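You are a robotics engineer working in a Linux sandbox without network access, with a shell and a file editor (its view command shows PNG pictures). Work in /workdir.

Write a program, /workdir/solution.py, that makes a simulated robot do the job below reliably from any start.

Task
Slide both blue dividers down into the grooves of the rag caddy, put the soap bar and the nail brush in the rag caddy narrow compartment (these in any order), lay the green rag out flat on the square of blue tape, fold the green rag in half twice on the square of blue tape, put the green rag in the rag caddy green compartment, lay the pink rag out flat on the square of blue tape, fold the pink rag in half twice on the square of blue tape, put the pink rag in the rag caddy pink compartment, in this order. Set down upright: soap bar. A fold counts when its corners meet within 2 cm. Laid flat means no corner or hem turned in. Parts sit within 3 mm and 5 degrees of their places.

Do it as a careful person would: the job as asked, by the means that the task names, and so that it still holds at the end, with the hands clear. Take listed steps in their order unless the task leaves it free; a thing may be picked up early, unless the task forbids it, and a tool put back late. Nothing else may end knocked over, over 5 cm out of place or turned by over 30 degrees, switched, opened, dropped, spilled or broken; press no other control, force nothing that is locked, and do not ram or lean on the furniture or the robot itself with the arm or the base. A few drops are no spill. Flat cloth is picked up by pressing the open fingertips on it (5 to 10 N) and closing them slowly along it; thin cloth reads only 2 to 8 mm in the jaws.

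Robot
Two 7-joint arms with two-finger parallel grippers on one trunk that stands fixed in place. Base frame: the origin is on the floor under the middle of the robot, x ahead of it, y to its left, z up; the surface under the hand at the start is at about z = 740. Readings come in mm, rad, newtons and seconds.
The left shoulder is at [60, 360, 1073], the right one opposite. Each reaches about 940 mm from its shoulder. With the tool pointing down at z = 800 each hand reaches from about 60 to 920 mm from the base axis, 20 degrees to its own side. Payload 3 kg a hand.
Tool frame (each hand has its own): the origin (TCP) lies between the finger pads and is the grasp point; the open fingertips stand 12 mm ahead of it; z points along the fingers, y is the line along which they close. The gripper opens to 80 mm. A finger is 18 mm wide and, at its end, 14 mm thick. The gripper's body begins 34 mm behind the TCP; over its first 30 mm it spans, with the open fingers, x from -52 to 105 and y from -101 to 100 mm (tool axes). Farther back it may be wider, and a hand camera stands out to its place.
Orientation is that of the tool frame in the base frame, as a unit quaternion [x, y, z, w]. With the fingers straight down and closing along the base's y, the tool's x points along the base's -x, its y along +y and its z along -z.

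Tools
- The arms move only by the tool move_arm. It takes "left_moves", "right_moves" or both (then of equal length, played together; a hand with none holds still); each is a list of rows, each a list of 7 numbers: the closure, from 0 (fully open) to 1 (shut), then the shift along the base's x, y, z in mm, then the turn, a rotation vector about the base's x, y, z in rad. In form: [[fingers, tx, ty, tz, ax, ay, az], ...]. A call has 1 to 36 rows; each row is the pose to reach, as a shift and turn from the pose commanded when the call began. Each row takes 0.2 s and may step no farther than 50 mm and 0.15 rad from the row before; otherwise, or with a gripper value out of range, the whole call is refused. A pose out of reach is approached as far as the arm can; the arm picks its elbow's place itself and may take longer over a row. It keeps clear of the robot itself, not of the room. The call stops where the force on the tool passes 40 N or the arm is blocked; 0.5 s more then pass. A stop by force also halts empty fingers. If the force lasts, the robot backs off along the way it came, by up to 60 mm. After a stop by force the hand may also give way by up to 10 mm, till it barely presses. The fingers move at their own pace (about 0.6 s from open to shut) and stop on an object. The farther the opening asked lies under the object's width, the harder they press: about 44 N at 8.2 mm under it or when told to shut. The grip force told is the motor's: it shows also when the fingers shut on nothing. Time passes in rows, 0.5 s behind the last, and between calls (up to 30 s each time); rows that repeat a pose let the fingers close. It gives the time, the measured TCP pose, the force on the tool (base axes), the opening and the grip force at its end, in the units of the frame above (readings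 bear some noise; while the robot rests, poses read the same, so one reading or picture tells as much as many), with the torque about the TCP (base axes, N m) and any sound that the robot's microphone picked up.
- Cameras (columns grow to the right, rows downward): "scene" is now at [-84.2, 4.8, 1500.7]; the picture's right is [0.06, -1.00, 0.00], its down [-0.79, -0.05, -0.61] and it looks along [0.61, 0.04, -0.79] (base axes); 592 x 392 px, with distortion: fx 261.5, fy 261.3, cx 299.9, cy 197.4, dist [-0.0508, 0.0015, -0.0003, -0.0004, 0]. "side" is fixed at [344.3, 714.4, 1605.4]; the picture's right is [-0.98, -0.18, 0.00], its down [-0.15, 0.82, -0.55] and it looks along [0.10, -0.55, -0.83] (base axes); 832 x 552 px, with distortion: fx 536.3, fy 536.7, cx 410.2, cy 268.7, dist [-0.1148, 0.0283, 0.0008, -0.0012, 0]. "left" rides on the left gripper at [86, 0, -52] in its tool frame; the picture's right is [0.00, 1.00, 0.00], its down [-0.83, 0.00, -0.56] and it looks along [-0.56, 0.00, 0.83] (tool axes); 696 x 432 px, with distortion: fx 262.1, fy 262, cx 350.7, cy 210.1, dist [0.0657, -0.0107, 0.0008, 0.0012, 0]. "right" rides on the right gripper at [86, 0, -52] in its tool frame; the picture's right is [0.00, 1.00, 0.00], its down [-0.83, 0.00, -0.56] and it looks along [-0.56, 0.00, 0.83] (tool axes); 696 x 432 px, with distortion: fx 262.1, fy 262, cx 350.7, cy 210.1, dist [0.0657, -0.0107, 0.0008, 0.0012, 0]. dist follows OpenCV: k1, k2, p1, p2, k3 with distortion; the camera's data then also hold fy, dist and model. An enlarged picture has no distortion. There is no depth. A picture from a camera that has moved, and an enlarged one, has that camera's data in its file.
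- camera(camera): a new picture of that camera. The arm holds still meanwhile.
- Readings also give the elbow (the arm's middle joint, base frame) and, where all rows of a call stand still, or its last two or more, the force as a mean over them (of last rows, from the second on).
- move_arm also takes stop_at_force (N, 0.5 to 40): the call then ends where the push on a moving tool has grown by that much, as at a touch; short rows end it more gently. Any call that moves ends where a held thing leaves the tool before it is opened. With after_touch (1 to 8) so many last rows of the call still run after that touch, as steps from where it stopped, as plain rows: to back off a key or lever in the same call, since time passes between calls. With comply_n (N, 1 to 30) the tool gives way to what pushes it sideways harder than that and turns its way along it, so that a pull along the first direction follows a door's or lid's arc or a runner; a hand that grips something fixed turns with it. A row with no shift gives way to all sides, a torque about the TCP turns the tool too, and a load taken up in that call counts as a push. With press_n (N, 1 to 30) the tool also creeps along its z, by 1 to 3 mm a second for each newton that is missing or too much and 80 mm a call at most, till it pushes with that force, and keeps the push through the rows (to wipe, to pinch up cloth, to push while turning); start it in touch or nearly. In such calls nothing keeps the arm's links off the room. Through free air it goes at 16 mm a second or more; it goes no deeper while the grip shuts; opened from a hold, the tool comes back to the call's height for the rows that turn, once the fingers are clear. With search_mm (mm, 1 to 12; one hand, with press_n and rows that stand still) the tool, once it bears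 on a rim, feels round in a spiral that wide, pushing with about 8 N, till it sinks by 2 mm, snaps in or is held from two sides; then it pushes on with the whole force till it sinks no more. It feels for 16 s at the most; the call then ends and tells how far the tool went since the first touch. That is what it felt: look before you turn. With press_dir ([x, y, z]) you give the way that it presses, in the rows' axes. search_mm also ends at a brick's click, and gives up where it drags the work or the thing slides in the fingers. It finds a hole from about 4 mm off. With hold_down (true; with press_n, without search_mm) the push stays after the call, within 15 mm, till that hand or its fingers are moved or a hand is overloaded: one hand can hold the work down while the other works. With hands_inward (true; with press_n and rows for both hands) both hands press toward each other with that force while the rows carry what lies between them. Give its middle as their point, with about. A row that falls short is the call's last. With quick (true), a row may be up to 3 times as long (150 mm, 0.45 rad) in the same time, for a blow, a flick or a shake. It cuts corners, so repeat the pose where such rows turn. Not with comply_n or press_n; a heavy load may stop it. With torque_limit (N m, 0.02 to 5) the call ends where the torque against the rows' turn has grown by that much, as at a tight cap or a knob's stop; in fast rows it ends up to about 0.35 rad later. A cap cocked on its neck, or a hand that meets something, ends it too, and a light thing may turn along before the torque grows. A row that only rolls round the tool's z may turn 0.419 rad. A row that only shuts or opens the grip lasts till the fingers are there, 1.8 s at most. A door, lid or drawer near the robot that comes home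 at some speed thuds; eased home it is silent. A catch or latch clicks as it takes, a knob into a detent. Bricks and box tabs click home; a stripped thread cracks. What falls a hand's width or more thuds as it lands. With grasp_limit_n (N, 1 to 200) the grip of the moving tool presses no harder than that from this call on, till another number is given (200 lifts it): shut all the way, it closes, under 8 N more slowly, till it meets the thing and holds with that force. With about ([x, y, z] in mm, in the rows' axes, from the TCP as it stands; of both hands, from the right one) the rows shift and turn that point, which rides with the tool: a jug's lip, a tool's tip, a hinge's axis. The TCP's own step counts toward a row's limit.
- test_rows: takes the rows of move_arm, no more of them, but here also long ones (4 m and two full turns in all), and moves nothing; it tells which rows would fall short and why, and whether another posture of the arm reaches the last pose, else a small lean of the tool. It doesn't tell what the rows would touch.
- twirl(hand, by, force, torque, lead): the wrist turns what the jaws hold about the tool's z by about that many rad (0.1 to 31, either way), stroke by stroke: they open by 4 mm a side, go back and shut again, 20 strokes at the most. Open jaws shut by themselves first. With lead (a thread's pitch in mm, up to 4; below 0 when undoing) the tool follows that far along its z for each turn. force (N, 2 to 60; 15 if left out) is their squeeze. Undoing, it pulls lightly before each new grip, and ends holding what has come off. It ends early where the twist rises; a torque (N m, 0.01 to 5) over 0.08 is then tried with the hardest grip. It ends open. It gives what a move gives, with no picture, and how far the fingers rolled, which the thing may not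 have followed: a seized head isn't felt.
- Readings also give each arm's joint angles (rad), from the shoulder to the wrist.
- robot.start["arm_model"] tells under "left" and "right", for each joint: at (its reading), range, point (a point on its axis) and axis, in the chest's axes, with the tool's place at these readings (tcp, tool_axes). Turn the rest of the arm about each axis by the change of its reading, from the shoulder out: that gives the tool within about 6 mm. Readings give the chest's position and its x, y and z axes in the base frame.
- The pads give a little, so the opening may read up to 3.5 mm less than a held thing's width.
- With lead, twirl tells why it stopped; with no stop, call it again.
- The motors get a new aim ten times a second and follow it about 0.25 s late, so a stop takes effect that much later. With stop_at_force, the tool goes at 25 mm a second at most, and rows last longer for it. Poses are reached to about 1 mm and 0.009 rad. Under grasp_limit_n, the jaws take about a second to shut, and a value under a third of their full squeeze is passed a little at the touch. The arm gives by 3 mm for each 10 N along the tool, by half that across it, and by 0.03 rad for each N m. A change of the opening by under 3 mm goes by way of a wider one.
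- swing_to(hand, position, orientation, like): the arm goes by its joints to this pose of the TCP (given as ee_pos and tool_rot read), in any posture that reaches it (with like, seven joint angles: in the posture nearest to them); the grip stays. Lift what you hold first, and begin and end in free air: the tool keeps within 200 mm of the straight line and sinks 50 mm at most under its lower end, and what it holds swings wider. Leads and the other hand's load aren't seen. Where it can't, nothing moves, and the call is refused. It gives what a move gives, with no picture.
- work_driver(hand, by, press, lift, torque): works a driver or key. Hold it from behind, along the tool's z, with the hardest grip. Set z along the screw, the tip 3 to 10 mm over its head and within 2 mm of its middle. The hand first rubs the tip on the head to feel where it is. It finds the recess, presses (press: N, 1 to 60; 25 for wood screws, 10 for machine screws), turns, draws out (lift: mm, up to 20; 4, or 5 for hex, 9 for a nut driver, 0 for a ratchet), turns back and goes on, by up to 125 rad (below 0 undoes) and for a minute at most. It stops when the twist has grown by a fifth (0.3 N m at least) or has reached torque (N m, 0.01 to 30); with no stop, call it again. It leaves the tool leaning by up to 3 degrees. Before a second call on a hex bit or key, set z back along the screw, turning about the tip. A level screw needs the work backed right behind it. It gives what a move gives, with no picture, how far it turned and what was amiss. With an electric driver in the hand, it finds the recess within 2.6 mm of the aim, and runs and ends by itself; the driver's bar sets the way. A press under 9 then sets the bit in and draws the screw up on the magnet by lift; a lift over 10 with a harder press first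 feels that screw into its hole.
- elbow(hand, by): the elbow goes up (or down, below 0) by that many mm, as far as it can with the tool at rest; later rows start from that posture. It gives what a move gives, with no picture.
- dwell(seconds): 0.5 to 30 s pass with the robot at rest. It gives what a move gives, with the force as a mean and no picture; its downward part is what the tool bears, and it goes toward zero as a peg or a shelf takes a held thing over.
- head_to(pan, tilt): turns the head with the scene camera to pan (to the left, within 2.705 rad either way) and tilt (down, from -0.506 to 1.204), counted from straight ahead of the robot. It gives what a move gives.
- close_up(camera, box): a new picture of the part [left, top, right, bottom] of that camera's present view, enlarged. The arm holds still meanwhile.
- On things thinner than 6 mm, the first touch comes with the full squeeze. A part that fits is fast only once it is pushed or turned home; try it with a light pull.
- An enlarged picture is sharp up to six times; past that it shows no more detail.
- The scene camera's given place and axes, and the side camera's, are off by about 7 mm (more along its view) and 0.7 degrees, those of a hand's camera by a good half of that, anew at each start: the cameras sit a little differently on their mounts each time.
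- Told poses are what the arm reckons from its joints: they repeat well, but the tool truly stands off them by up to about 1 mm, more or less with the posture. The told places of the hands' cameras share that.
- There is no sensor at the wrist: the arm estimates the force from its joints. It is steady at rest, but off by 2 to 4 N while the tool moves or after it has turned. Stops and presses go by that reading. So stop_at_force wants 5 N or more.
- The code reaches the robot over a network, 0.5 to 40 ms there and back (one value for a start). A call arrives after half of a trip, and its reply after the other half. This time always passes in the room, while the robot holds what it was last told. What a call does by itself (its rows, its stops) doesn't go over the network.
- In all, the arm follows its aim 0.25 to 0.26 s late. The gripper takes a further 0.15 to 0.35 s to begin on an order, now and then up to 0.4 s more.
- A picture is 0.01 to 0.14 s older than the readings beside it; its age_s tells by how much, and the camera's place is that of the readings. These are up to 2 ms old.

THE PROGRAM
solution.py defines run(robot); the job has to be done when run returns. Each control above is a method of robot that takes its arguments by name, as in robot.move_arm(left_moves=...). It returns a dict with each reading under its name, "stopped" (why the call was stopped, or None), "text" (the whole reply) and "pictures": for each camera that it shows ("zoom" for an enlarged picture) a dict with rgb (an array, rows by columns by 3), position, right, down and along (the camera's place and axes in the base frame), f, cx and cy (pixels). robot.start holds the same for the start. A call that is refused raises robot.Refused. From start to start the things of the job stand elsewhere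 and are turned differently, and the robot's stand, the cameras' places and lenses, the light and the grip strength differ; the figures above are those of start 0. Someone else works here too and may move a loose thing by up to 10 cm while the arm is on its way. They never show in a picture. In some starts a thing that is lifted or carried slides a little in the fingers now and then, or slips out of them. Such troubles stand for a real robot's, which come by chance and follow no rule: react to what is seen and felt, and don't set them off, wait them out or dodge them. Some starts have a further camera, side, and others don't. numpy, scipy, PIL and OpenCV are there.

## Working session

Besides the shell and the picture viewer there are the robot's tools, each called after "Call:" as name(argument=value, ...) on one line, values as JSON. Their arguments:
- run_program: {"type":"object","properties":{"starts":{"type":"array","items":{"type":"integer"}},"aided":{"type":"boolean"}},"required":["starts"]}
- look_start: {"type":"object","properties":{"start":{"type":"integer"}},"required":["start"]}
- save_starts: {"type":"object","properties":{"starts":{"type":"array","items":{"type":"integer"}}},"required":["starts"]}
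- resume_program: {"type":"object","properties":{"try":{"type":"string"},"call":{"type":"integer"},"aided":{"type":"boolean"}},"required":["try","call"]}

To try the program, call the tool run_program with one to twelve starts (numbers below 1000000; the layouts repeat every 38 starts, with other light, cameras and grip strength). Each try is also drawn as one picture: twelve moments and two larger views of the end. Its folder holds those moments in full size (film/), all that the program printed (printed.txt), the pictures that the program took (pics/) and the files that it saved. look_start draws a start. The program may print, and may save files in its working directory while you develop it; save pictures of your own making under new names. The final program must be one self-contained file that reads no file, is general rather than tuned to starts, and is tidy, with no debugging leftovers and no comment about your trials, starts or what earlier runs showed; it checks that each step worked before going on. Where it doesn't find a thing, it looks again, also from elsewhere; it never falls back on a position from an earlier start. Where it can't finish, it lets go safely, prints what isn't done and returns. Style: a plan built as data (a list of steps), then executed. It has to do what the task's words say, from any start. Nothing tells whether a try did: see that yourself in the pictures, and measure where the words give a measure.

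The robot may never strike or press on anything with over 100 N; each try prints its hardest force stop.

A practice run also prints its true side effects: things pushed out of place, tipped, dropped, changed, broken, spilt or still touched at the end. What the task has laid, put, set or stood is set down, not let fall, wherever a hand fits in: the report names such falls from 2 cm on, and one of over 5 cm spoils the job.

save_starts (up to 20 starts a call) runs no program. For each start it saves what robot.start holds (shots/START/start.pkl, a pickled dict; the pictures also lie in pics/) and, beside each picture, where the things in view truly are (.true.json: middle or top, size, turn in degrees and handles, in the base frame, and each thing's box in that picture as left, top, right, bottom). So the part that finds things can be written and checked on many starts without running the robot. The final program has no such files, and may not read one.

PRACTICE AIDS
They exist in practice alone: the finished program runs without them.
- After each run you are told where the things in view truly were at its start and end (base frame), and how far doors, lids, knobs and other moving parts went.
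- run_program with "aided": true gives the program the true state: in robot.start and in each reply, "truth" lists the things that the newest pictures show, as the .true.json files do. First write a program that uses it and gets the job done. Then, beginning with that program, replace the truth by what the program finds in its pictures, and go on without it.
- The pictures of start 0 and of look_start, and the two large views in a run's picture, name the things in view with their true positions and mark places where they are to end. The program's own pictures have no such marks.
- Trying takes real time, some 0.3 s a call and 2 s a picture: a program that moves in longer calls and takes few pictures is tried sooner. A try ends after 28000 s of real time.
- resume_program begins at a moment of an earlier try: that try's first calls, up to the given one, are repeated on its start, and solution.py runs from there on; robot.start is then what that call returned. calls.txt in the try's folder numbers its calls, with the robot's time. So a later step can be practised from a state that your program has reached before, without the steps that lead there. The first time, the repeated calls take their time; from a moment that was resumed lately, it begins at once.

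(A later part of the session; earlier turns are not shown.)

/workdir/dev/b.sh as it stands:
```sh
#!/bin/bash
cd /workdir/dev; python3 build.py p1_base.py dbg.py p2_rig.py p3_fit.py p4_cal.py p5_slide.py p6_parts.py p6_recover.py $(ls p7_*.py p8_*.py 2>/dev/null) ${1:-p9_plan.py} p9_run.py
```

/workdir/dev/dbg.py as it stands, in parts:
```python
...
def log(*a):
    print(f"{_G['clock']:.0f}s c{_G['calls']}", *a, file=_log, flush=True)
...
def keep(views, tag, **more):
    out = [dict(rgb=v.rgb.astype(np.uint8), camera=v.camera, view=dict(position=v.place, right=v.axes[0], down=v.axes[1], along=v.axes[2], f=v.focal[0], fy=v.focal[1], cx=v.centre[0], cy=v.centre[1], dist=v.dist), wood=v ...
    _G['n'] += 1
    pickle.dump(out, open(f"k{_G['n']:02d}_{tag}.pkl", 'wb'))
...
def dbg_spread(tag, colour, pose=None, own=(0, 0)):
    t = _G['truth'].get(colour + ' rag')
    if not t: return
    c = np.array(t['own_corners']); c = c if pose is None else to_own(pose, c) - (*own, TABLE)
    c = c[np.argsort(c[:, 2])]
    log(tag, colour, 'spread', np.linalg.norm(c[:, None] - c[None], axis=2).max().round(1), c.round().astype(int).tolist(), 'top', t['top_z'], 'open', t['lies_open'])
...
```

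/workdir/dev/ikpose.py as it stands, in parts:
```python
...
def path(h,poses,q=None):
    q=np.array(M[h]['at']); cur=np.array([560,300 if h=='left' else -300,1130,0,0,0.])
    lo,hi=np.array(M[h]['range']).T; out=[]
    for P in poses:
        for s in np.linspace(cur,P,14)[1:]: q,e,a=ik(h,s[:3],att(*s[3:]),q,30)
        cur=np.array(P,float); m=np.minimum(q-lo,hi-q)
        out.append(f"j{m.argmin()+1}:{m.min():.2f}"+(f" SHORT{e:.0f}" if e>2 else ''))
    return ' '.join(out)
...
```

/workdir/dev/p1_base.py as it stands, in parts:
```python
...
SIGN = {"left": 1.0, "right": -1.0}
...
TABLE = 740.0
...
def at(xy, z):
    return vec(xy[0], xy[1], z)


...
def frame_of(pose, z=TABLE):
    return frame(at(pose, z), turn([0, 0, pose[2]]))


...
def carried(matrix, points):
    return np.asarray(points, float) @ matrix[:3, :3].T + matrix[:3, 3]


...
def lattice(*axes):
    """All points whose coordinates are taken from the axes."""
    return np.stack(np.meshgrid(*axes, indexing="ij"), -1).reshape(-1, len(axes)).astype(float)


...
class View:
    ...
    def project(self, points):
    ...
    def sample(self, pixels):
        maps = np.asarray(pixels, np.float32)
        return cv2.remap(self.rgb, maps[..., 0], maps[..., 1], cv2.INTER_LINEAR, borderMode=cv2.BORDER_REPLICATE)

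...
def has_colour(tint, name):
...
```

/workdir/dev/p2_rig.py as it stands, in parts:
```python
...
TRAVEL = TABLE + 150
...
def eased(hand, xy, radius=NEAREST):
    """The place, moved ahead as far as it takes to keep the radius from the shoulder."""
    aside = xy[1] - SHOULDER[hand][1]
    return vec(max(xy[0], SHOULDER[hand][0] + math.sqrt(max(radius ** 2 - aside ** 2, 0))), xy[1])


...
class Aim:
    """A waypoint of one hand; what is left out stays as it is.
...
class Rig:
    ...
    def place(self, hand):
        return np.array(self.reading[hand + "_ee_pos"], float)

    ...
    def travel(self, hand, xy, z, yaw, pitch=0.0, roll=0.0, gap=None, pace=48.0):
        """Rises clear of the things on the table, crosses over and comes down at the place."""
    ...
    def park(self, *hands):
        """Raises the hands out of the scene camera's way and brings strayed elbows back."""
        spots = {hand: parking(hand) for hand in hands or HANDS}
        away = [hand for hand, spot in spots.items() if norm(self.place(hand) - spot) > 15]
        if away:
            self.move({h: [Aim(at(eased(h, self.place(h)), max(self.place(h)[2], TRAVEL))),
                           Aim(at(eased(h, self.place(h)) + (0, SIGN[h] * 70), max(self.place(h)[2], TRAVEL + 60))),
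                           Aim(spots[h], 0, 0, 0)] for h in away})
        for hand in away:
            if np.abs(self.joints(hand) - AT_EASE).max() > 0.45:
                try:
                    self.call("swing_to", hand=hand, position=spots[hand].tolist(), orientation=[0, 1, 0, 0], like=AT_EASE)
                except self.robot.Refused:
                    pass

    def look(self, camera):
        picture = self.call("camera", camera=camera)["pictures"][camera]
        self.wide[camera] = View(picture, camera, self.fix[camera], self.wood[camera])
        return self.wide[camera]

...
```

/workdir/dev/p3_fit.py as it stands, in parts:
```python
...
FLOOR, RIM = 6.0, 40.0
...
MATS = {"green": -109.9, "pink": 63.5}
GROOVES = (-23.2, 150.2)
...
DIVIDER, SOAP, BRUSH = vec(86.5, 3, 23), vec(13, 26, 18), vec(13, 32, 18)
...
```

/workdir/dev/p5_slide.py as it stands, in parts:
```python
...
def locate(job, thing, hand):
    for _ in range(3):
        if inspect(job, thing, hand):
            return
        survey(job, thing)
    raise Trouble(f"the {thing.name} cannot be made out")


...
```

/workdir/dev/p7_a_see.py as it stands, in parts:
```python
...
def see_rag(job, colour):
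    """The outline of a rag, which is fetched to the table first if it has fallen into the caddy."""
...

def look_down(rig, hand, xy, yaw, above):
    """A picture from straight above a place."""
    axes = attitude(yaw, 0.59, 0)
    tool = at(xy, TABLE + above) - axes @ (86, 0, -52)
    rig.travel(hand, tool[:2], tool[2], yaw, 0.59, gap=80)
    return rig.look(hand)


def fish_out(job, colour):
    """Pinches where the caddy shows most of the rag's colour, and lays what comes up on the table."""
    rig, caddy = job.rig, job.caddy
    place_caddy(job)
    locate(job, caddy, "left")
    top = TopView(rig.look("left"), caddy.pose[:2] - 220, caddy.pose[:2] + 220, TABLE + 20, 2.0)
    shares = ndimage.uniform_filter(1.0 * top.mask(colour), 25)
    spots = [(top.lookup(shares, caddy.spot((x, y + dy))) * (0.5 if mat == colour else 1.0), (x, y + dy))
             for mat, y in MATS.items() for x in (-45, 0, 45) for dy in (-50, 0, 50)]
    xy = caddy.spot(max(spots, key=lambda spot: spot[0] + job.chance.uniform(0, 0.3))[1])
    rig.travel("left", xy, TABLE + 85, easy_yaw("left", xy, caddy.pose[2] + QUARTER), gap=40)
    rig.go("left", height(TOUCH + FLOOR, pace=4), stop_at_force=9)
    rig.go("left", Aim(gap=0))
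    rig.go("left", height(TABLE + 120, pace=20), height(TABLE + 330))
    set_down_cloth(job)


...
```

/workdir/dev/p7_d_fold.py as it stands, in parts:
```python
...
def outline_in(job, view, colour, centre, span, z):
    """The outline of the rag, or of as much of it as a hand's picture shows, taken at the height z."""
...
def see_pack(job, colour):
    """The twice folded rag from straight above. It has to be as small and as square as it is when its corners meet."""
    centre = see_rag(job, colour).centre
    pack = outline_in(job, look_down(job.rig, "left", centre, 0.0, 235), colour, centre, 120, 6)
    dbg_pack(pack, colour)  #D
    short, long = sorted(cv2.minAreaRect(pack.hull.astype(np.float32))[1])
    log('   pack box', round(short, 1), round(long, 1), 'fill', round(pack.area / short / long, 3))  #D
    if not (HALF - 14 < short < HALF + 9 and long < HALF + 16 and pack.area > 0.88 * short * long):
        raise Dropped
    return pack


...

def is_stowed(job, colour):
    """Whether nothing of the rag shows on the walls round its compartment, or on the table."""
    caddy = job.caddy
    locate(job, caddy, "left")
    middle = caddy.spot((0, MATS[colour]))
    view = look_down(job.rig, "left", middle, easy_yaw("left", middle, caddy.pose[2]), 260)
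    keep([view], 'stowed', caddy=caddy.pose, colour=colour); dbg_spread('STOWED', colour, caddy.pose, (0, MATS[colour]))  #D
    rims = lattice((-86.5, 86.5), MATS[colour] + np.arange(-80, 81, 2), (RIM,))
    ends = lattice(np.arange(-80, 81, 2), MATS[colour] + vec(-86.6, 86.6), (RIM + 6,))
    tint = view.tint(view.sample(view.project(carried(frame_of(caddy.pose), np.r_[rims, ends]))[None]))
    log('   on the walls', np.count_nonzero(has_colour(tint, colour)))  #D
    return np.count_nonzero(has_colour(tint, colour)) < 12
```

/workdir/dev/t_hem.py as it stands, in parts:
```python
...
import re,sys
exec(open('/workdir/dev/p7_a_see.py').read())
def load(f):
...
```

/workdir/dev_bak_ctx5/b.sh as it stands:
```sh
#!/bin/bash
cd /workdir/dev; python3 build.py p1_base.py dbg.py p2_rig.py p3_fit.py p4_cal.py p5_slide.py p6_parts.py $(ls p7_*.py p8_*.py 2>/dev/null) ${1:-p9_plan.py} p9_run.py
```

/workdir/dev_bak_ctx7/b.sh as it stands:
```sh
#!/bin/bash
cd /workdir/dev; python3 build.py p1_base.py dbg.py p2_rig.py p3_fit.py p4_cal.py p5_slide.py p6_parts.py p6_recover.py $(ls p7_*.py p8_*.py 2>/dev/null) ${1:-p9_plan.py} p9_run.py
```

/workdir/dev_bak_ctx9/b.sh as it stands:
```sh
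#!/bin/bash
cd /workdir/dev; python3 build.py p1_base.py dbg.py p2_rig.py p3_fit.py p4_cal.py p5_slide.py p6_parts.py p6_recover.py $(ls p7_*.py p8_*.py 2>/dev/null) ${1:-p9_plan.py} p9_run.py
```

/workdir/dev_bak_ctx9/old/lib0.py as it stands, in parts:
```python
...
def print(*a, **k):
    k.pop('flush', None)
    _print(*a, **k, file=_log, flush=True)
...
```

```bash
cd /workdir/dev; python3 - <<'EOF'
s=open('p1_base.py').read(); print('park' in s)
s=open('p2_rig.py').read()
s=s.replace("Aim(at(eased(h, self.place(h)) + (0, SIGN[h] * 70), max(self.place(h)[2], TRAVEL + 60))),","Aim(at(eased(h, self.place(h)[:2] + (0, SIGN[h] * 70)), max(self.place(h)[2], TRAVEL + 60))),")
open('p2_rig.py','w').write(s)
s=open('p7_d_fold.py').read()
a=s.index('def is_stowed')
s=s[:a]+'''def is_stowed(job, colour):
    """Whether nothing of the rag shows on the walls round its compartment."""
    caddy, y = job.caddy, MATS[colour]
    locate(job, caddy, "left")
    view = job.rig.wide["left"]
    keep([view], 'stowed', caddy=caddy.pose, colour=colour); dbg_spread('STOWED', colour, caddy.pose, (0, y))  #D
    steps = np.arange(-80, 81, 2)
    ends = [(groove, FLOOR + 2 * DIVIDER[2]) for groove in GROOVES] + [(-196.5, RIM)]
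    walls = [lattice((-86.5, 86.5), y + steps, (RIM,))] + [lattice(steps, (end,), (z,)) for end, z in ends if abs(end - y) < 90]
    tint = view.tint(view.sample(view.project(carried(frame_of(caddy.pose), np.concatenate(walls)))[None]))
    log('   on the walls', np.count_nonzero(has_colour(tint, colour)))  #D
    return np.count_nonzero(has_colour(tint, colour)) < 12
'''
s=s.replace('''    centre = see_rag(job, colour).centre
    pack = outline_in(job, look_down(job.rig, "left", centre, 0.0, 235), colour, centre, 120, 6)
''','''    centre = see_rag(job, colour).centre
    job.rig.travel("left", centre + (42, 0), TABLE + 145, 0.0, 0.59, gap=80)
    pack = outline_in(job, job.rig.look("left"), colour, centre, 120, 6)
''')
open('p7_d_fold.py','w').write(s)
s=open('p7_a_see.py').read()
a=s.index('def look_down'); b=s.index('def fish_out')
s=s[:a]+s[b:]
open('p7_a_see.py','w').write(s)
EOF
cat > plan_full.py <<'EOF'
EOF
(cat p9_plan.py; echo "_G['cap'] = 1650") > plan_full.py; ./b.sh plan_full.py; python3 lint.py -u; grep -h "done\|=====" ../runs/033_start1/log.txt ../runs/042_start3/log.txt| cut -c1-60 | tail -28
python3 - <<'EOF'
import sys; sys.path.insert(0,'/workdir/dev')
from tr import *
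EOF
cat tr.py | head -20
```

```text
False
2769 lines
unused ['FREE', 'time']
0s c0 ===== find the square of tape
12s c11 ===== find the caddy and the board
12s c14 ===== slide the caddy clear of the square
36s c24 ===== bring the board within reach
59s c34 ===== measure the caddy
75s c44 ===== slide the first divider into its grooves
108s c64 ===== slide the second divider into its grooves
206s c120 ===== put the nail brush in
237s c139 ===== put the soap bar in
260s c153 ===== slide the board clear of the square
290s c164 ===== put the board and the caddy back
344s c190 done
0s c0 ===== find the square of tape
16s c13 ===== find the caddy and the board
16s c16 ===== find the rags
16s c24 ===== slide the caddy clear of the square
16s c24 ===== bring the board within reach
16s c24 ===== measure the caddy
39s c34 ===== first divider
405s c209 ===== second divider
438s c228 ===== brush
469s c245 ===== soap
532s c280 ===== slide the board clear of the square
574s c292 ===== put the board and the caddy back
622s c309 donecat: tr.py: No such file or directory
```

```bash
cd /workdir/dev; sed -i "s/_G\['cap'\] = 1650/_G['cap'] = 1450/" plan_full.py; ./b.sh plan_full.py
```

```text
2769 lines
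```

Call:
run_program(starts=[38,39,40,42,43,45,47,48,50,52,55,56], aided=true)

```text
start 38: the program ran to its end; ended at 1451 s after 751 calls; force stops 0; side effects: rag green is still touched; picture: runs/043_start38/film.png
truly, at the start (base frame, mm): rag caddy middle [506.0, 347.0, 760.0], turned 117.0 degrees; divider middle [553.0, 33.0, 769.0], turned 16.0 degrees; divider middle [541.0, 76.0, 769.0], turned 16.0 degrees; soap bar middle [675.0, 90.0, 764.0], turned 106.0 degrees; rag caddy narrow compartment top [351.0, 269.0, 746.0], turned 117.0 degrees; nail brush middle [737.0, 107.0, 764.0], turned 106.0 degrees; green rag middle [355.0, -305.0, 757.0], its own corners [[285.0, -381.0, 741.0], [347.0, -305.0, 741.0], [380.0, -184.0, 741.0], [313.0, -342.0, 742.0]], 26% lying open; square of blue tape top [440.0, -40.0, 740.0], turned -90.0 degrees; rag caddy green compartment top [604.0, 396.0, 746.0], turned 117.0 degrees; pink rag middle [601.0, -301.0, 761.0], its own corners [[634.0, -337.0, 746.0], [663.0, -238.0, 766.0], [635.0, -249.0, 762.0], [533.0, -394.0, 741.0]], 29% lying open; rag caddy pink compartment top [449.0, 318.0, 746.0], turned 117.0 degrees; divider board middle [610.0, 72.0, 750.0], turned 16.0 degrees
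truly, at the end (base frame, mm): rag caddy middle [587.0, 387.0, 760.0], turned 116.0 degrees; divider middle [606.0, 397.0, 769.0], turned -63.0 degrees; divider middle [452.0, 320.0, 769.0], turned -64.0 degrees; soap bar middle [417.0, 338.0, 764.0], turned 116.0 degrees; rag caddy narrow compartment top [432.0, 310.0, 746.0], turned 116.0 degrees; nail brush middle [453.0, 264.0, 764.0], turned 116.0 degrees; green rag middle [516.0, 21.0, 1198.0], its own corners [[536.0, -8.0, 1056.0], [548.0, 13.0, 1066.0], [500.0, 72.0, 1241.0], [500.0, 66.0, 1240.0]], 8% lying open; square of blue tape top [440.0, -40.0, 740.0], turned -90.0 degrees; rag caddy green compartment top [684.0, 436.0, 746.0], turned 116.0 degrees; pink rag middle [601.0, -301.0, 761.0], its own corners [[634.0, -337.0, 746.0], [663.0, -238.0, 766.0], [635.0, -249.0, 762.0], [533.0, -394.0, 741.0]], 29% lying open; rag caddy pink compartment top [529.0, 359.0, 746.0], turned 116.0 degrees
CAP

start 39: the program ran to its end; ended at 1452 s after 782 calls; force stops 0; side effects: rag green is still touched; picture: runs/043_start39/film.png
truly, at the start (base frame, mm): rag caddy middle [593.0, 296.0, 760.0], turned -100.0 degrees; divider middle [679.0, 12.0, 769.0], turned -19.0 degrees; divider middle [693.0, 54.0, 769.0], turned -19.0 degrees; soap bar middle [812.0, -11.0, 764.0], turned 71.0 degrees; rag caddy narrow compartment top [764.0, 264.0, 746.0], turned -100.0 degrees; nail brush middle [872.0, -32.0, 764.0], turned 71.0 degrees; green rag middle [420.0, -421.0, 760.0], its own corners [[368.0, -492.0, 744.0], [411.0, -423.0, 741.0], [407.0, -301.0, 741.0], [412.0, -487.0, 762.0]], 24% lying open; square of blue tape top [490.0, -40.0, 740.0], turned -90.0 degrees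; rag caddy green compartment top [486.0, 316.0, 746.0], turned -100.0 degrees; pink rag middle [674.0, -333.0, 758.0], its own corners [[708.0, -378.0, 743.0], [728.0, -243.0, 744.0], [705.0, -269.0, 744.0], [608.0, -415.0, 741.0]], 30% lying open; rag caddy pink compartment top [657.0, 284.0, 746.0], turned -100.0 degrees; divider board middle [747.0, 12.0, 750.0], turned -19.0 degrees
truly, at the end (base frame, mm): rag caddy middle [591.0, 336.0, 760.0], turned -100.0 degrees; divider middle [570.0, 340.0, 769.0], turned -100.0 degrees; divider middle [740.0, 309.0, 769.0], turned -100.0 degrees; soap bar middle [756.0, 272.0, 764.0], turned 80.0 degrees; rag caddy narrow compartment top [762.0, 305.0, 746.0], turned -100.0 degrees; nail brush middle [774.0, 354.0, 764.0], turned 79.0 degrees; green rag middle [539.0, 57.0, 1138.0], its own corners [[492.0, 38.0, 1062.0], [574.0, 93.0, 970.0], [468.0, 23.0, 1101.0], [505.0, 37.0, 1311.0]], 17% lying open; square of blue tape top [490.0, -40.0, 740.0], turned -90.0 degrees; rag caddy green compartment top [484.0, 356.0, 746.0], turned -100.0 degrees; pink rag middle [674.0, -333.0, 758.0], its own corners [[708.0, -378.0, 743.0], [728.0, -243.0, 744.0], [705.0, -269.0, 744.0], [608.0, -415.0, 741.0]], 30% lying open; rag caddy pink compartment top [655.0, 325.0, 746.0], turned -100.0 degrees
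CAP

start 40: the program ran to its end; ended at 1452 s after 762 calls; force stops 1, the hardest at 40 N; side effects: rag green is still touched; picture: runs/043_start40/film.png
truly, at the start (base frame, mm): rag caddy middle [420.0, 228.0, 760.0], turned 179.0 degrees; divider middle [660.0, -221.0, 769.0], turned 40.0 degrees; divider middle [631.0, -188.0, 769.0], turned 40.0 degrees; soap bar middle [747.0, -119.0, 764.0], turned 130.0 degrees; rag caddy narrow compartment top [417.0, 54.0, 746.0], turned 179.0 degrees; nail brush middle [796.0, -77.0, 764.0], turned 130.0 degrees; green rag middle [353.0, -435.0, 758.0], its own corners [[291.0, -530.0, 741.0], [336.0, -447.0, 741.0], [355.0, -308.0, 741.0], [341.0, -489.0, 771.0]], 27% lying open; square of blue tape top [440.0, -140.0, 740.0], turned -90.0 degrees; rag caddy green compartment top [422.0, 337.0, 746.0], turned 179.0 degrees; pink rag middle [575.0, -434.0, 759.0], its own corners [[623.0, -445.0, 741.0], [584.0, -342.0, 750.0], [528.0, -341.0, 741.0], [549.0, -554.0, 741.0]], 34% lying open; rag caddy pink compartment top [419.0, 163.0, 746.0], turned 179.0 degrees; divider board middle [695.0, -163.0, 750.0], turned 40.0 degrees
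truly, at the end (base frame, mm): rag caddy middle [459.0, 327.0, 760.0], turned 179.0 degrees; divider middle [460.0, 349.0, 769.0], turned 178.0 degrees; divider middle [455.0, 176.0, 769.0], turned 179.0 degrees; soap bar middle [423.0, 152.0, 764.0], turned 179.0 degrees; rag caddy narrow compartment top [455.0, 153.0, 746.0], turned 179.0 degrees; nail brush middle [506.0, 151.0, 764.0], turned 178.0 degrees; green rag middle [546.0, 46.0, 1191.0], its own corners [[513.0, 38.0, 1316.0], [509.0, 37.0, 1319.0], [599.0, 95.0, 1101.0], [605.0, 88.0, 1093.0]], 11% lying open; square of blue tape top [440.0, -140.0, 740.0], turned -90.0 degrees; rag caddy green compartment top [462.0, 436.0, 746.0], turned 179.0 degrees; pink rag middle [575.0, -434.0, 759.0], its own corners [[623.0, -445.0, 741.0], [584.0, -342.0, 750.0], [528.0, -341.0, 741.0], [549.0, -554.0, 741.0]], 34% lying open; rag caddy pink compartment top [457.0, 262.0, 746.0], turned 179.0 degrees
CAP

start 42: the program ran to its end; ended at 1450 s after 790 calls; force stops 0; side effects: none; picture: runs/043_start42/film.png
truly, at the start (base frame, mm): rag caddy middle [596.0, 117.0, 760.0], turned 175.0 degrees; divider middle [883.0, -159.0, 769.0], turned 112.0 degrees; divider middle [842.0, -175.0, 769.0], turned 112.0 degrees; soap bar middle [813.0, -43.0, 764.0], turned -158.0 degrees; rag caddy narrow compartment top [581.0, -56.0, 746.0], turned 175.0 degrees; nail brush middle [790.0, 16.0, 764.0], turned -158.0 degrees; green rag middle [478.0, -372.0, 758.0], its own corners [[406.0, -459.0, 741.0], [445.0, -388.0, 741.0], [485.0, -248.0, 741.0], [468.0, -427.0, 747.0]], 28% lying open; square of blue tape top [540.0, -90.0, 740.0], turned -90.0 degrees; rag caddy green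 compartment top [606.0, 226.0, 746.0], turned 175.0 degrees; pink rag middle [676.0, -397.0, 759.0], its own corners [[706.0, -436.0, 741.0], [707.0, -299.0, 748.0], [643.0, -296.0, 741.0], [620.0, -527.0, 741.0]], 37% lying open; rag caddy pink compartment top [590.0, 53.0, 746.0], turned 175.0 degrees
truly, at the end (base frame, mm): rag caddy middle [593.0, 377.0, 760.0], turned 175.0 degrees; divider middle [596.0, 399.0, 769.0], turned 175.0 degrees; divider middle [579.0, 226.0, 769.0], turned 175.0 degrees; soap bar middle [544.0, 205.0, 764.0], turned 175.0 degrees; rag caddy narrow compartment top [577.0, 204.0, 746.0], turned 175.0 degrees; nail brush middle [627.0, 197.0, 764.0], turned 174.0 degrees; green rag middle [576.0, 488.0, 754.0], its own corners [[632.0, 547.0, 747.0], [618.0, 566.0, 758.0], [632.0, 566.0, 747.0], [630.0, 547.0, 749.0]], 25% lying open; square of blue tape top [540.0, -90.0, 740.0], turned -90.0 degrees; rag caddy green compartment top [604.0, 485.0, 746.0], turned 175.0 degrees; pink rag middle [534.0, -80.0, 744.0], its own corners [[600.0, 56.0, 746.0], [592.0, 50.0, 741.0], [579.0, -216.0, 741.0], [605.0, -212.0, 741.0]], 51% lying open; rag caddy pink compartment top [587.0, 313.0, 746.0], turned 175.0 degrees; divider board middle [819.0, -106.0, 750.0], turned 97.0 degrees
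CAP

start 43: the program ran to its end; ended at 1454 s after 697 calls; force stops 0; side effects: none; picture: runs/043_start43/film.png
truly, at the start (base frame, mm): rag caddy middle [487.0, 253.0, 760.0], turned -7.0 degrees; divider middle [669.0, -135.0, 769.0], turned -7.0 degrees; divider middle [674.0, -91.0, 769.0], turned -7.0 degrees; soap bar middle [804.0, -130.0, 764.0], turned 83.0 degrees; rag caddy narrow compartment top [509.0, 425.0, 746.0], turned -7.0 degrees; nail brush middle [867.0, -138.0, 764.0], turned 83.0 degrees; green rag middle [363.0, -427.0, 757.0], its own corners [[308.0, -514.0, 741.0], [348.0, -432.0, 741.0], [369.0, -308.0, 741.0], [330.0, -474.0, 743.0]], 26% lying open; square of blue tape top [440.0, -90.0, 740.0], turned -90.0 degrees; rag caddy green compartment top [473.0, 145.0, 746.0], turned -7.0 degrees; pink rag middle [531.0, -476.0, 757.0], its own corners [[538.0, -525.0, 742.0], [594.0, -384.0, 744.0], [513.0, -381.0, 741.0], [442.0, -576.0, 741.0]], 35% lying open; rag caddy pink compartment top [495.0, 317.0, 746.0], turned -7.0 degrees; divider board middle [736.0, -121.0, 750.0], turned -7.0 degrees
truly, at the end (base frame, mm): rag caddy middle [478.0, 374.0, 760.0], turned -7.0 degrees; divider middle [475.0, 352.0, 769.0], turned -7.0 degrees; divider middle [497.0, 524.0, 769.0], turned -7.0 degrees; soap bar middle [532.0, 544.0, 764.0], turned 173.0 degrees; rag caddy narrow compartment top [499.0, 546.0, 746.0], turned -7.0 degrees; nail brush middle [449.0, 554.0, 764.0], turned 172.0 degrees; green rag middle [663.0, -70.0, 745.0], its own corners [[606.0, -93.0, 745.0], [719.0, 111.0, 750.0], [512.0, -45.0, 743.0], [670.0, -258.0, 745.0]], 67% lying open; square of blue tape top [440.0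, -90.0, 740.0], turned -90.0 degrees; rag caddy green compartment top [464.0, 266.0, 746.0], turned -7.0 degrees; pink rag middle [531.0, -476.0, 757.0], its own corners [[538.0, -525.0, 742.0], [594.0, -384.0, 744.0], [513.0, -381.0, 741.0], [442.0, -576.0, 741.0]], 35% lying open; rag caddy pink compartment top [486.0, 438.0, 746.0], turned -7.0 degrees; divider board middle [776.0, -322.0, 750.0], turned 8.0 degrees
CAP

start 45: the program ran to its end; ended at 1455 s after 754 calls; force stops 0; side effects: rag green is still touched; picture: runs/043_start45/film.png
truly, at the start (base frame, mm): rag caddy middle [426.0, 270.0, 760.0], turned 16.0 degrees; divider middle [817.0, 87.0, 769.0], turned -137.0 degrees; divider middle [847.0, 54.0, 769.0], turned -137.0 degrees; soap bar middle [734.0, -20.0, 764.0], turned -47.0 degrees; rag caddy narrow compartment top [378.0, 437.0, 746.0], turned 16.0 degrees; nail brush middle [688.0, -64.0, 764.0], turned -47.0 degrees; green rag middle [342.0, -401.0, 758.0], its own corners [[287.0, -482.0, 742.0], [326.0, -405.0, 741.0], [331.0, -285.0, 741.0], [345.0, -462.0, 762.0]], 25% lying open; square of blue tape top [440.0, -90.0, 740.0], turned -90.0 degrees; rag caddy green compartment top [456.0, 165.0, 746.0], turned 16.0 degrees; pink rag middle [551.0, -442.0, 756.0], its own corners [[591.0, -467.0, 741.0], [577.0, -343.0, 742.0], [569.0, -385.0, 743.0], [483.0, -537.0, 741.0]], 36% lying open; rag caddy pink compartment top [408.0, 332.0, 746.0], turned 16.0 degrees
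truly, at the end (base frame, mm): rag caddy middle [468.0, 387.0, 760.0], turned 15.0 degrees; divider middle [474.0, 366.0, 769.0], turned -165.0 degrees; divider middle [427.0, 533.0, 769.0], turned -165.0 degrees; soap bar middle [453.0, 563.0, 764.0], turned 16.0 degrees; rag caddy narrow compartment top [422.0, 555.0, 746.0], turned 15.0 degrees; nail brush middle [373.0, 542.0, 764.0], turned 14.0 degrees; green rag middle [453.0, -78.0, 742.0], its own corners [[334.0, 55.0, 744.0], [570.0, 58.0, 742.0], [572.0, -210.0, 741.0], [344.0, -208.0, 741.0]], 89% lying open; square of blue tape top [440.0, -90.0, 740.0], turned -90.0 degrees; rag caddy green compartment top [496.0, 282.0, 746.0], turned 15.0 degrees; pink rag middle [551.0, -442.0, 756.0], its own corners [[591.0, -467.0, 741.0], [577.0, -343.0, 742.0], [569.0, -385.0, 743.0], [483.0, -537.0, 741.0]], 36% lying open; rag caddy pink compartment top [450.0, 450.0, 746.0], turned 15.0 degrees; divider board middle [785.0, 26.0, 750.0], turned -93.0 degrees
CAP

start 47: the program ran to its end; ended at 1452 s after 752 calls; force stops 0; side effects: rag pink is still touched; picture: runs/043_start47/film.png
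truly, at the start (base frame, mm): rag caddy middle [537.0, 159.0, 760.0], turned -92.0 degrees; divider middle [626.0, -60.0, 769.0], turned -117.0 degrees; divider middle [665.0, -80.0, 769.0], turned -117.0 degrees; soap bar middle [585.0, -188.0, 764.0], turned -27.0 degrees; rag caddy narrow compartment top [710.0, 152.0, 746.0], turned -92.0 degrees; nail brush middle [555.0, -245.0, 764.0], turned -27.0 degrees; green rag middle [408.0, -467.0, 757.0], its own corners [[345.0, -546.0, 742.0], [378.0, -486.0, 741.0], [434.0, -353.0, 741.0], [403.0, -498.0, 779.0]], 24% lying open; square of blue tape top [490.0, -140.0, 740.0], turned -90.0 degrees; rag caddy green compartment top [428.0, 163.0, 746.0], turned -92.0 degrees; pink rag middle [588.0, -491.0, 757.0], its own corners [[590.0, -538.0, 741.0], [635.0, -411.0, 746.0], [600.0, -448.0, 759.0], [529.0, -606.0, 741.0]], 32% lying open; rag caddy pink compartment top [601.0, 156.0, 746.0], turned -92.0 degrees; divider board middle [616.0, -128.0, 750.0], turned -117.0 degrees
truly, at the end (base frame, mm): rag caddy middle [534.0, 224.0, 760.0], turned -92.0 degrees; divider middle [512.0, 225.0, 769.0], turned -92.0 degrees; divider middle [685.0, 218.0, 769.0], turned -92.0 degrees; soap bar middle [707.0, 185.0, 764.0], turned 88.0 degrees; rag caddy narrow compartment top [707.0, 217.0, 746.0], turned -92.0 degrees; nail brush middle [711.0, 267.0, 764.0], turned 87.0 degrees; green rag middle [421.0, 249.0, 752.0], its own corners [[480.0, 182.0, 747.0], [485.0, 196.0, 747.0], [485.0, 182.0, 751.0], [471.0, 175.0, 751.0]], 25% lying open; square of blue tape top [490.0, -140.0, 740.0], turned -90.0 degrees; rag caddy green compartment top [425.0, 229.0, 746.0], turned -92.0 degrees; pink rag middle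 [534.0, 60.0, 1132.0], its own corners [[513.0, 34.0, 1305.0], [459.0, 51.0, 1071.0], [550.0, 63.0, 959.0], [490.0, 60.0, 1089.0]], 13% lying open; rag caddy pink compartment top [598.0, 222.0, 746.0], turned -92.0 degrees; divider board middle [814.0, -147.0, 750.0], turned -102.0 degrees
CAP

start 48: the program ran to its end; ended at 1453 s after 760 calls; force stops 2, the hardest at 40 N; side effects: rag green is still touched; picture: runs/043_start48/film.png
truly, at the start (base frame, mm): rag caddy middle [466.0, 194.0, 760.0], turned -6.0 degrees; divider middle [784.0, -186.0, 769.0], turned 78.0 degrees; divider middle [741.0, -177.0, 769.0], turned 78.0 degrees; soap bar middle [790.0, -51.0, 764.0], turned 168.0 degrees; rag caddy narrow compartment top [486.0, 366.0, 746.0], turned -6.0 degrees; nail brush middle [804.0, 12.0, 764.0], turned 168.0 degrees; green rag middle [302.0, -333.0, 757.0], its own corners [[250.0, -422.0, 741.0], [284.0, -345.0, 741.0], [299.0, -208.0, 741.0], [285.0, -367.0, 775.0]], 26% lying open; square of blue tape top [390.0, -40.0, 740.0], turned -90.0 degrees; rag caddy green compartment top [454.0, 86.0, 746.0], turned -6.0 degrees; pink rag middle [529.0, -393.0, 757.0], its own corners [[548.0, -436.0, 741.0], [577.0, -316.0, 744.0], [551.0, -292.0, 773.0], [427.0, -434.0, 741.0]], 37% lying open; rag caddy pink compartment top [473.0, 258.0, 746.0], turned -6.0 degrees; divider board middle [776.0, -117.0, 750.0], turned 78.0 degrees
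truly, at the end (base frame, mm): rag caddy middle [463.0, 432.0, 760.0], turned -7.0 degrees; divider middle [461.0, 410.0, 769.0], turned 173.0 degrees; divider middle [481.0, 582.0, 769.0], turned 173.0 degrees; soap bar middle [517.0, 604.0, 764.0], turned -7.0 degrees; rag caddy narrow compartment top [483.0, 604.0, 746.0], turned -7.0 degrees; nail brush middle [434.0, 614.0, 764.0], turned -7.0 degrees; green rag middle [505.0, 44.0, 1140.0], its own corners [[509.0, 13.0, 987.0], [456.0, 106.0, 1088.0], [520.0, 63.0, 1310.0], [471.0, 74.0, 1116.0]], 11% lying open; square of blue tape top [390.0, -40.0, 740.0], turned -90.0 degrees; rag caddy green compartment top [451.0, 323.0, 746.0], turned -7.0 degrees; pink rag middle [529.0, -393.0, 757.0], its own corners [[548.0, -436.0, 741.0], [577.0, -316.0, 744.0], [551.0, -292.0, 773.0], [427.0, -434.0, 741.0]], 37% lying open; rag caddy pink compartment top [471.0, 496.0, 746.0], turned -7.0 degrees; divider board middle [798.0, -118.0, 750.0], turned 78.0 degrees
CAP

start 50: the program ran to its end; ended at 1454 s after 761 calls; force stops 1, the hardest at 40 N; side effects: none; picture: runs/043_start50/film.png
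truly, at the start (base frame, mm): rag caddy middle [577.0, 291.0, 760.0], turned -73.0 degrees; divider middle [764.0, -98.0, 769.0], turned 63.0 degrees; divider middle [725.0, -78.0, 769.0], turned 63.0 degrees; soap bar middle [805.0, 30.0, 764.0], turned 153.0 degrees; rag caddy narrow compartment top [743.0, 341.0, 746.0], turned -73.0 degrees; nail brush middle [834.0, 87.0, 764.0], turned 153.0 degrees; green rag middle [403.0, -366.0, 758.0], its own corners [[357.0, -450.0, 742.0], [389.0, -370.0, 741.0], [381.0, -243.0, 741.0], [408.0, -431.0, 773.0]], 25% lying open; square of blue tape top [490.0, -40.0, 740.0], turned -90.0 degrees; rag caddy green compartment top [473.0, 259.0, 746.0], turned -73.0 degrees; pink rag middle [617.0, -429.0, 758.0], its own corners [[653.0, -455.0, 741.0], [631.0, -344.0, 741.0], [637.0, -381.0, 743.0], [562.0, -499.0, 741.0]], 27% lying open; rag caddy pink compartment top [639.0, 310.0, 746.0], turned -73.0 degrees; divider board middle [774.0, -30.0, 750.0], turned 63.0 degrees
truly, at the end (base frame, mm): rag caddy middle [575.0, 315.0, 760.0], turned -87.0 degrees; divider middle [553.0, 314.0, 769.0], turned 93.0 degrees; divider middle [726.0, 322.0, 769.0], turned 93.0 degrees; soap bar middle [752.0, 291.0, 764.0], turned -87.0 degrees; rag caddy narrow compartment top [748.0, 323.0, 746.0], turned -87.0 degrees; nail brush middle [749.0, 374.0, 764.0], turned -88.0 degrees; green rag middle [608.0, -45.0, 743.0], its own corners [[512.0, -201.0, 741.0], [726.0, -154.0, 741.0], [714.0, 106.0, 741.0], [459.0, 55.0, 747.0]], 90% lying open; square of blue tape top [490.0, -40.0, 740.0], turned -90.0 degrees; rag caddy green compartment top [466.0, 310.0, 746.0], turned -87.0 degrees; pink rag middle [617.0, -429.0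, 758.0], its own corners [[653.0, -455.0, 741.0], [631.0, -344.0, 741.0], [637.0, -381.0, 743.0], [562.0, -499.0, 741.0]], 27% lying open; rag caddy pink compartment top [639.0, 318.0, 746.0], turned -87.0 degrees
CAP

start 52: the program ran to its end; ended at 1451 s after 746 calls; force stops 0; side effects: rag pink is still touched; picture: runs/043_start52/film.png
truly, at the start (base frame, mm): rag caddy middle [627.0, 323.0, 760.0], turned 68.0 degrees; divider middle [656.0, -88.0, 769.0], turned 44.0 degrees; divider middle [625.0, -56.0, 769.0], turned 44.0 degrees; soap bar middle [736.0, 21.0, 764.0], turned 134.0 degrees; rag caddy narrow compartment top [466.0, 388.0, 746.0], turned 68.0 degrees; nail brush middle [781.0, 66.0, 764.0], turned 134.0 degrees; green rag middle [446.0, -350.0, 759.0], its own corners [[404.0, -437.0, 743.0], [432.0, -355.0, 741.0], [402.0, -250.0, 741.0], [460.0, -409.0, 757.0]], 24% lying open; square of blue tape top [540.0, -40.0, 740.0], turned -90.0 degrees; rag caddy green compartment top [728.0, 282.0, 746.0], turned 68.0 degrees; pink rag middle [639.0, -396.0, 757.0], its own corners [[670.0, -446.0, 741.0], [700.0, -329.0, 741.0], [683.0, -345.0, 757.0], [564.0, -415.0, 741.0]], 34% lying open; rag caddy pink compartment top [567.0, 347.0, 746.0], turned 68.0 degrees; divider board middle [687.0, -26.0, 750.0], turned 44.0 degrees
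truly, at the end (base frame, mm): rag caddy middle [627.0, 350.0, 760.0], turned 68.0 degrees; divider middle [648.0, 342.0, 769.0], turned 68.0 degrees; divider middle [487.0, 407.0, 769.0], turned -113.0 degrees; soap bar middle [479.0, 447.0, 764.0], turned -113.0 degrees; rag caddy narrow compartment top [467.0, 416.0, 746.0], turned 68.0 degrees; nail brush middle [446.0, 370.0, 764.0], turned 67.0 degrees; green rag middle [735.0, 324.0, 752.0], its own corners [[769.0, 239.0, 749.0], [781.0, 249.0, 749.0], [785.0, 250.0, 750.0], [762.0, 243.0, 748.0]], 26% lying open; square of blue tape top [540.0, -40.0, 740.0], turned -90.0 degrees; rag caddy green compartment top [728.0, 309.0, 746.0], turned 68.0 degrees; pink rag middle [576.0, -24.0, 743.0], its own corners [[671.0, 105.0, 741.0], [673.0, -158.0, 741.0], [450.0, -151.0, 741.0], [448.0, 100.0, 741.0]], 84% lying open; rag caddy pink compartment top [567.0, 375.0, 746.0], turned 68.0 degrees; divider board middle [886.0, -26.0, 750.0], turned 45.0 degrees
CAP

start 55: the program ran to its end; ended at 1451 s after 740 calls; force stops 0; side effects: none; picture: runs/043_start55/film.png
truly, at the start (base frame, mm): rag caddy middle [618.0, 219.0, 760.0], turned 175.0 degrees; divider middle [590.0, -145.0, 769.0], turned -13.0 degrees; divider middle [600.0, -102.0, 769.0], turned -13.0 degrees; soap bar middle [725.0, -153.0, 764.0], turned 77.0 degrees; rag caddy narrow compartment top [602.0, 46.0, 746.0], turned 175.0 degrees; nail brush middle [787.0, -167.0, 764.0], turned 77.0 degrees; green rag middle [375.0, -333.0, 758.0], its own corners [[338.0, -415.0, 757.0], [369.0, -339.0, 741.0], [362.0, -215.0, 741.0], [361.0, -412.0, 762.0]], 23% lying open; square of blue tape top [490.0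, -40.0, 740.0], turned -90.0 degrees; rag caddy green compartment top [629.0, 327.0, 746.0], turned 175.0 degrees; pink rag middle [591.0, -348.0, 758.0], its own corners [[639.0, -396.0, 741.0], [650.0, -258.0, 748.0], [612.0, -286.0, 756.0], [509.0, -423.0, 741.0]], 36% lying open; rag caddy pink compartment top [612.0, 154.0, 746.0], turned 175.0 degrees; divider board middle [659.0, -138.0, 750.0], turned -13.0 degrees
truly, at the end (base frame, mm): rag caddy middle [616.0, 436.0, 760.0], turned 173.0 degrees; divider middle [619.0, 458.0, 769.0], turned -7.0 degrees; divider middle [598.0, 286.0, 769.0], turned -7.0 degrees; soap bar middle [565.0, 267.0, 764.0], turned -6.0 degrees; rag caddy narrow compartment top [596.0, 263.0, 746.0], turned 173.0 degrees; nail brush middle [647.0, 258.0, 764.0], turned -7.0 degrees; green rag middle [625.0, -26.0, 742.0], its own corners [[500.0, -157.0, 742.0], [721.0, -153.0, 754.0], [717.0, 104.0, 746.0], [504.0, 106.0, 741.0]], 81% lying open; square of blue tape top [490.0, -40.0, 740.0], turned -90.0 degrees; rag caddy green compartment top [629.0, 544.0, 746.0], turned 173.0 degrees; pink rag middle [591.0, -348.0, 758.0], its own corners [[639.0, -396.0, 741.0], [650.0, -258.0, 748.0], [612.0, -286.0, 756.0], [509.0, -423.0, 741.0]], 36% lying open; rag caddy pink compartment top [609.0, 372.0, 746.0], turned 173.0 degrees; divider board middle [879.0, -139.0, 750.0], turned -43.0 degrees
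CAP

start 56: the program ran to its end; ended at 1450 s after 797 calls; force stops 0; side effects: rag green is still touched; picture: runs/043_start56/film.png
truly, at the start (base frame, mm): rag caddy middle [564.0, 298.0, 760.0], turned -17.0 degrees; divider middle [669.0, -39.0, 769.0], turned 4.0 degrees; divider middle [666.0, 5.0, 769.0], turned 4.0 degrees; soap bar middle [800.0, -7.0, 764.0], turned 94.0 degrees; rag caddy narrow compartment top [616.0, 463.0, 746.0], turned -17.0 degrees; nail brush middle [864.0, -2.0, 764.0], turned 94.0 degrees; green rag middle [494.0, -357.0, 757.0], its own corners [[426.0, -438.0, 743.0], [465.0, -370.0, 741.0], [523.0, -248.0, 741.0], [499.0, -369.0, 782.0]], 26% lying open; square of blue tape top [540.0, -90.0, 740.0], turned -90.0 degrees; rag caddy green compartment top [531.0, 194.0, 746.0], turned -17.0 degrees; pink rag middle [664.0, -430.0, 757.0], its own corners [[670.0, -453.0, 741.0], [691.0, -343.0, 744.0], [649.0, -323.0, 741.0], [575.0, -535.0, 742.0]], 39% lying open; rag caddy pink compartment top [583.0, 359.0, 746.0], turned -17.0 degrees; divider board middle [732.0, -12.0, 750.0], turned 4.0 degrees
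truly, at the end (base frame, mm): rag caddy middle [562.0, 397.0, 760.0], turned -17.0 degrees; divider middle [555.0, 376.0, 769.0], turned -17.0 degrees; divider middle [607.0, 541.0, 769.0], turned -17.0 degrees; soap bar middle [646.0, 554.0, 764.0], turned 162.0 degrees; rag caddy narrow compartment top [614.0, 563.0, 746.0], turned -17.0 degrees; nail brush middle [567.0, 579.0, 764.0], turned 162.0 degrees; green rag middle [669.0, -87.0, 936.0], its own corners [[657.0, -230.0, 824.0], [646.0, -203.0, 1019.0], [665.0, 53.0, 1018.0], [648.0, 25.0, 808.0]], 13% lying open; square of blue tape top [540.0, -90.0, 740.0], turned -90.0 degrees; rag caddy green compartment top [529.0, 293.0, 746.0], turned -17.0 degrees; pink rag middle [664.0, -430.0, 757.0], its own corners [[670.0, -453.0, 741.0], [691.0, -343.0, 744.0], [649.0, -323.0, 741.0], [575.0, -535.0, 742.0]], 39% lying open; rag caddy pink compartment top [581.0, 459.0, 746.0], turned -17.0 degrees; divider board middle [913.0, -73.0, 750.0], turned 4.0 degrees
CAP
```

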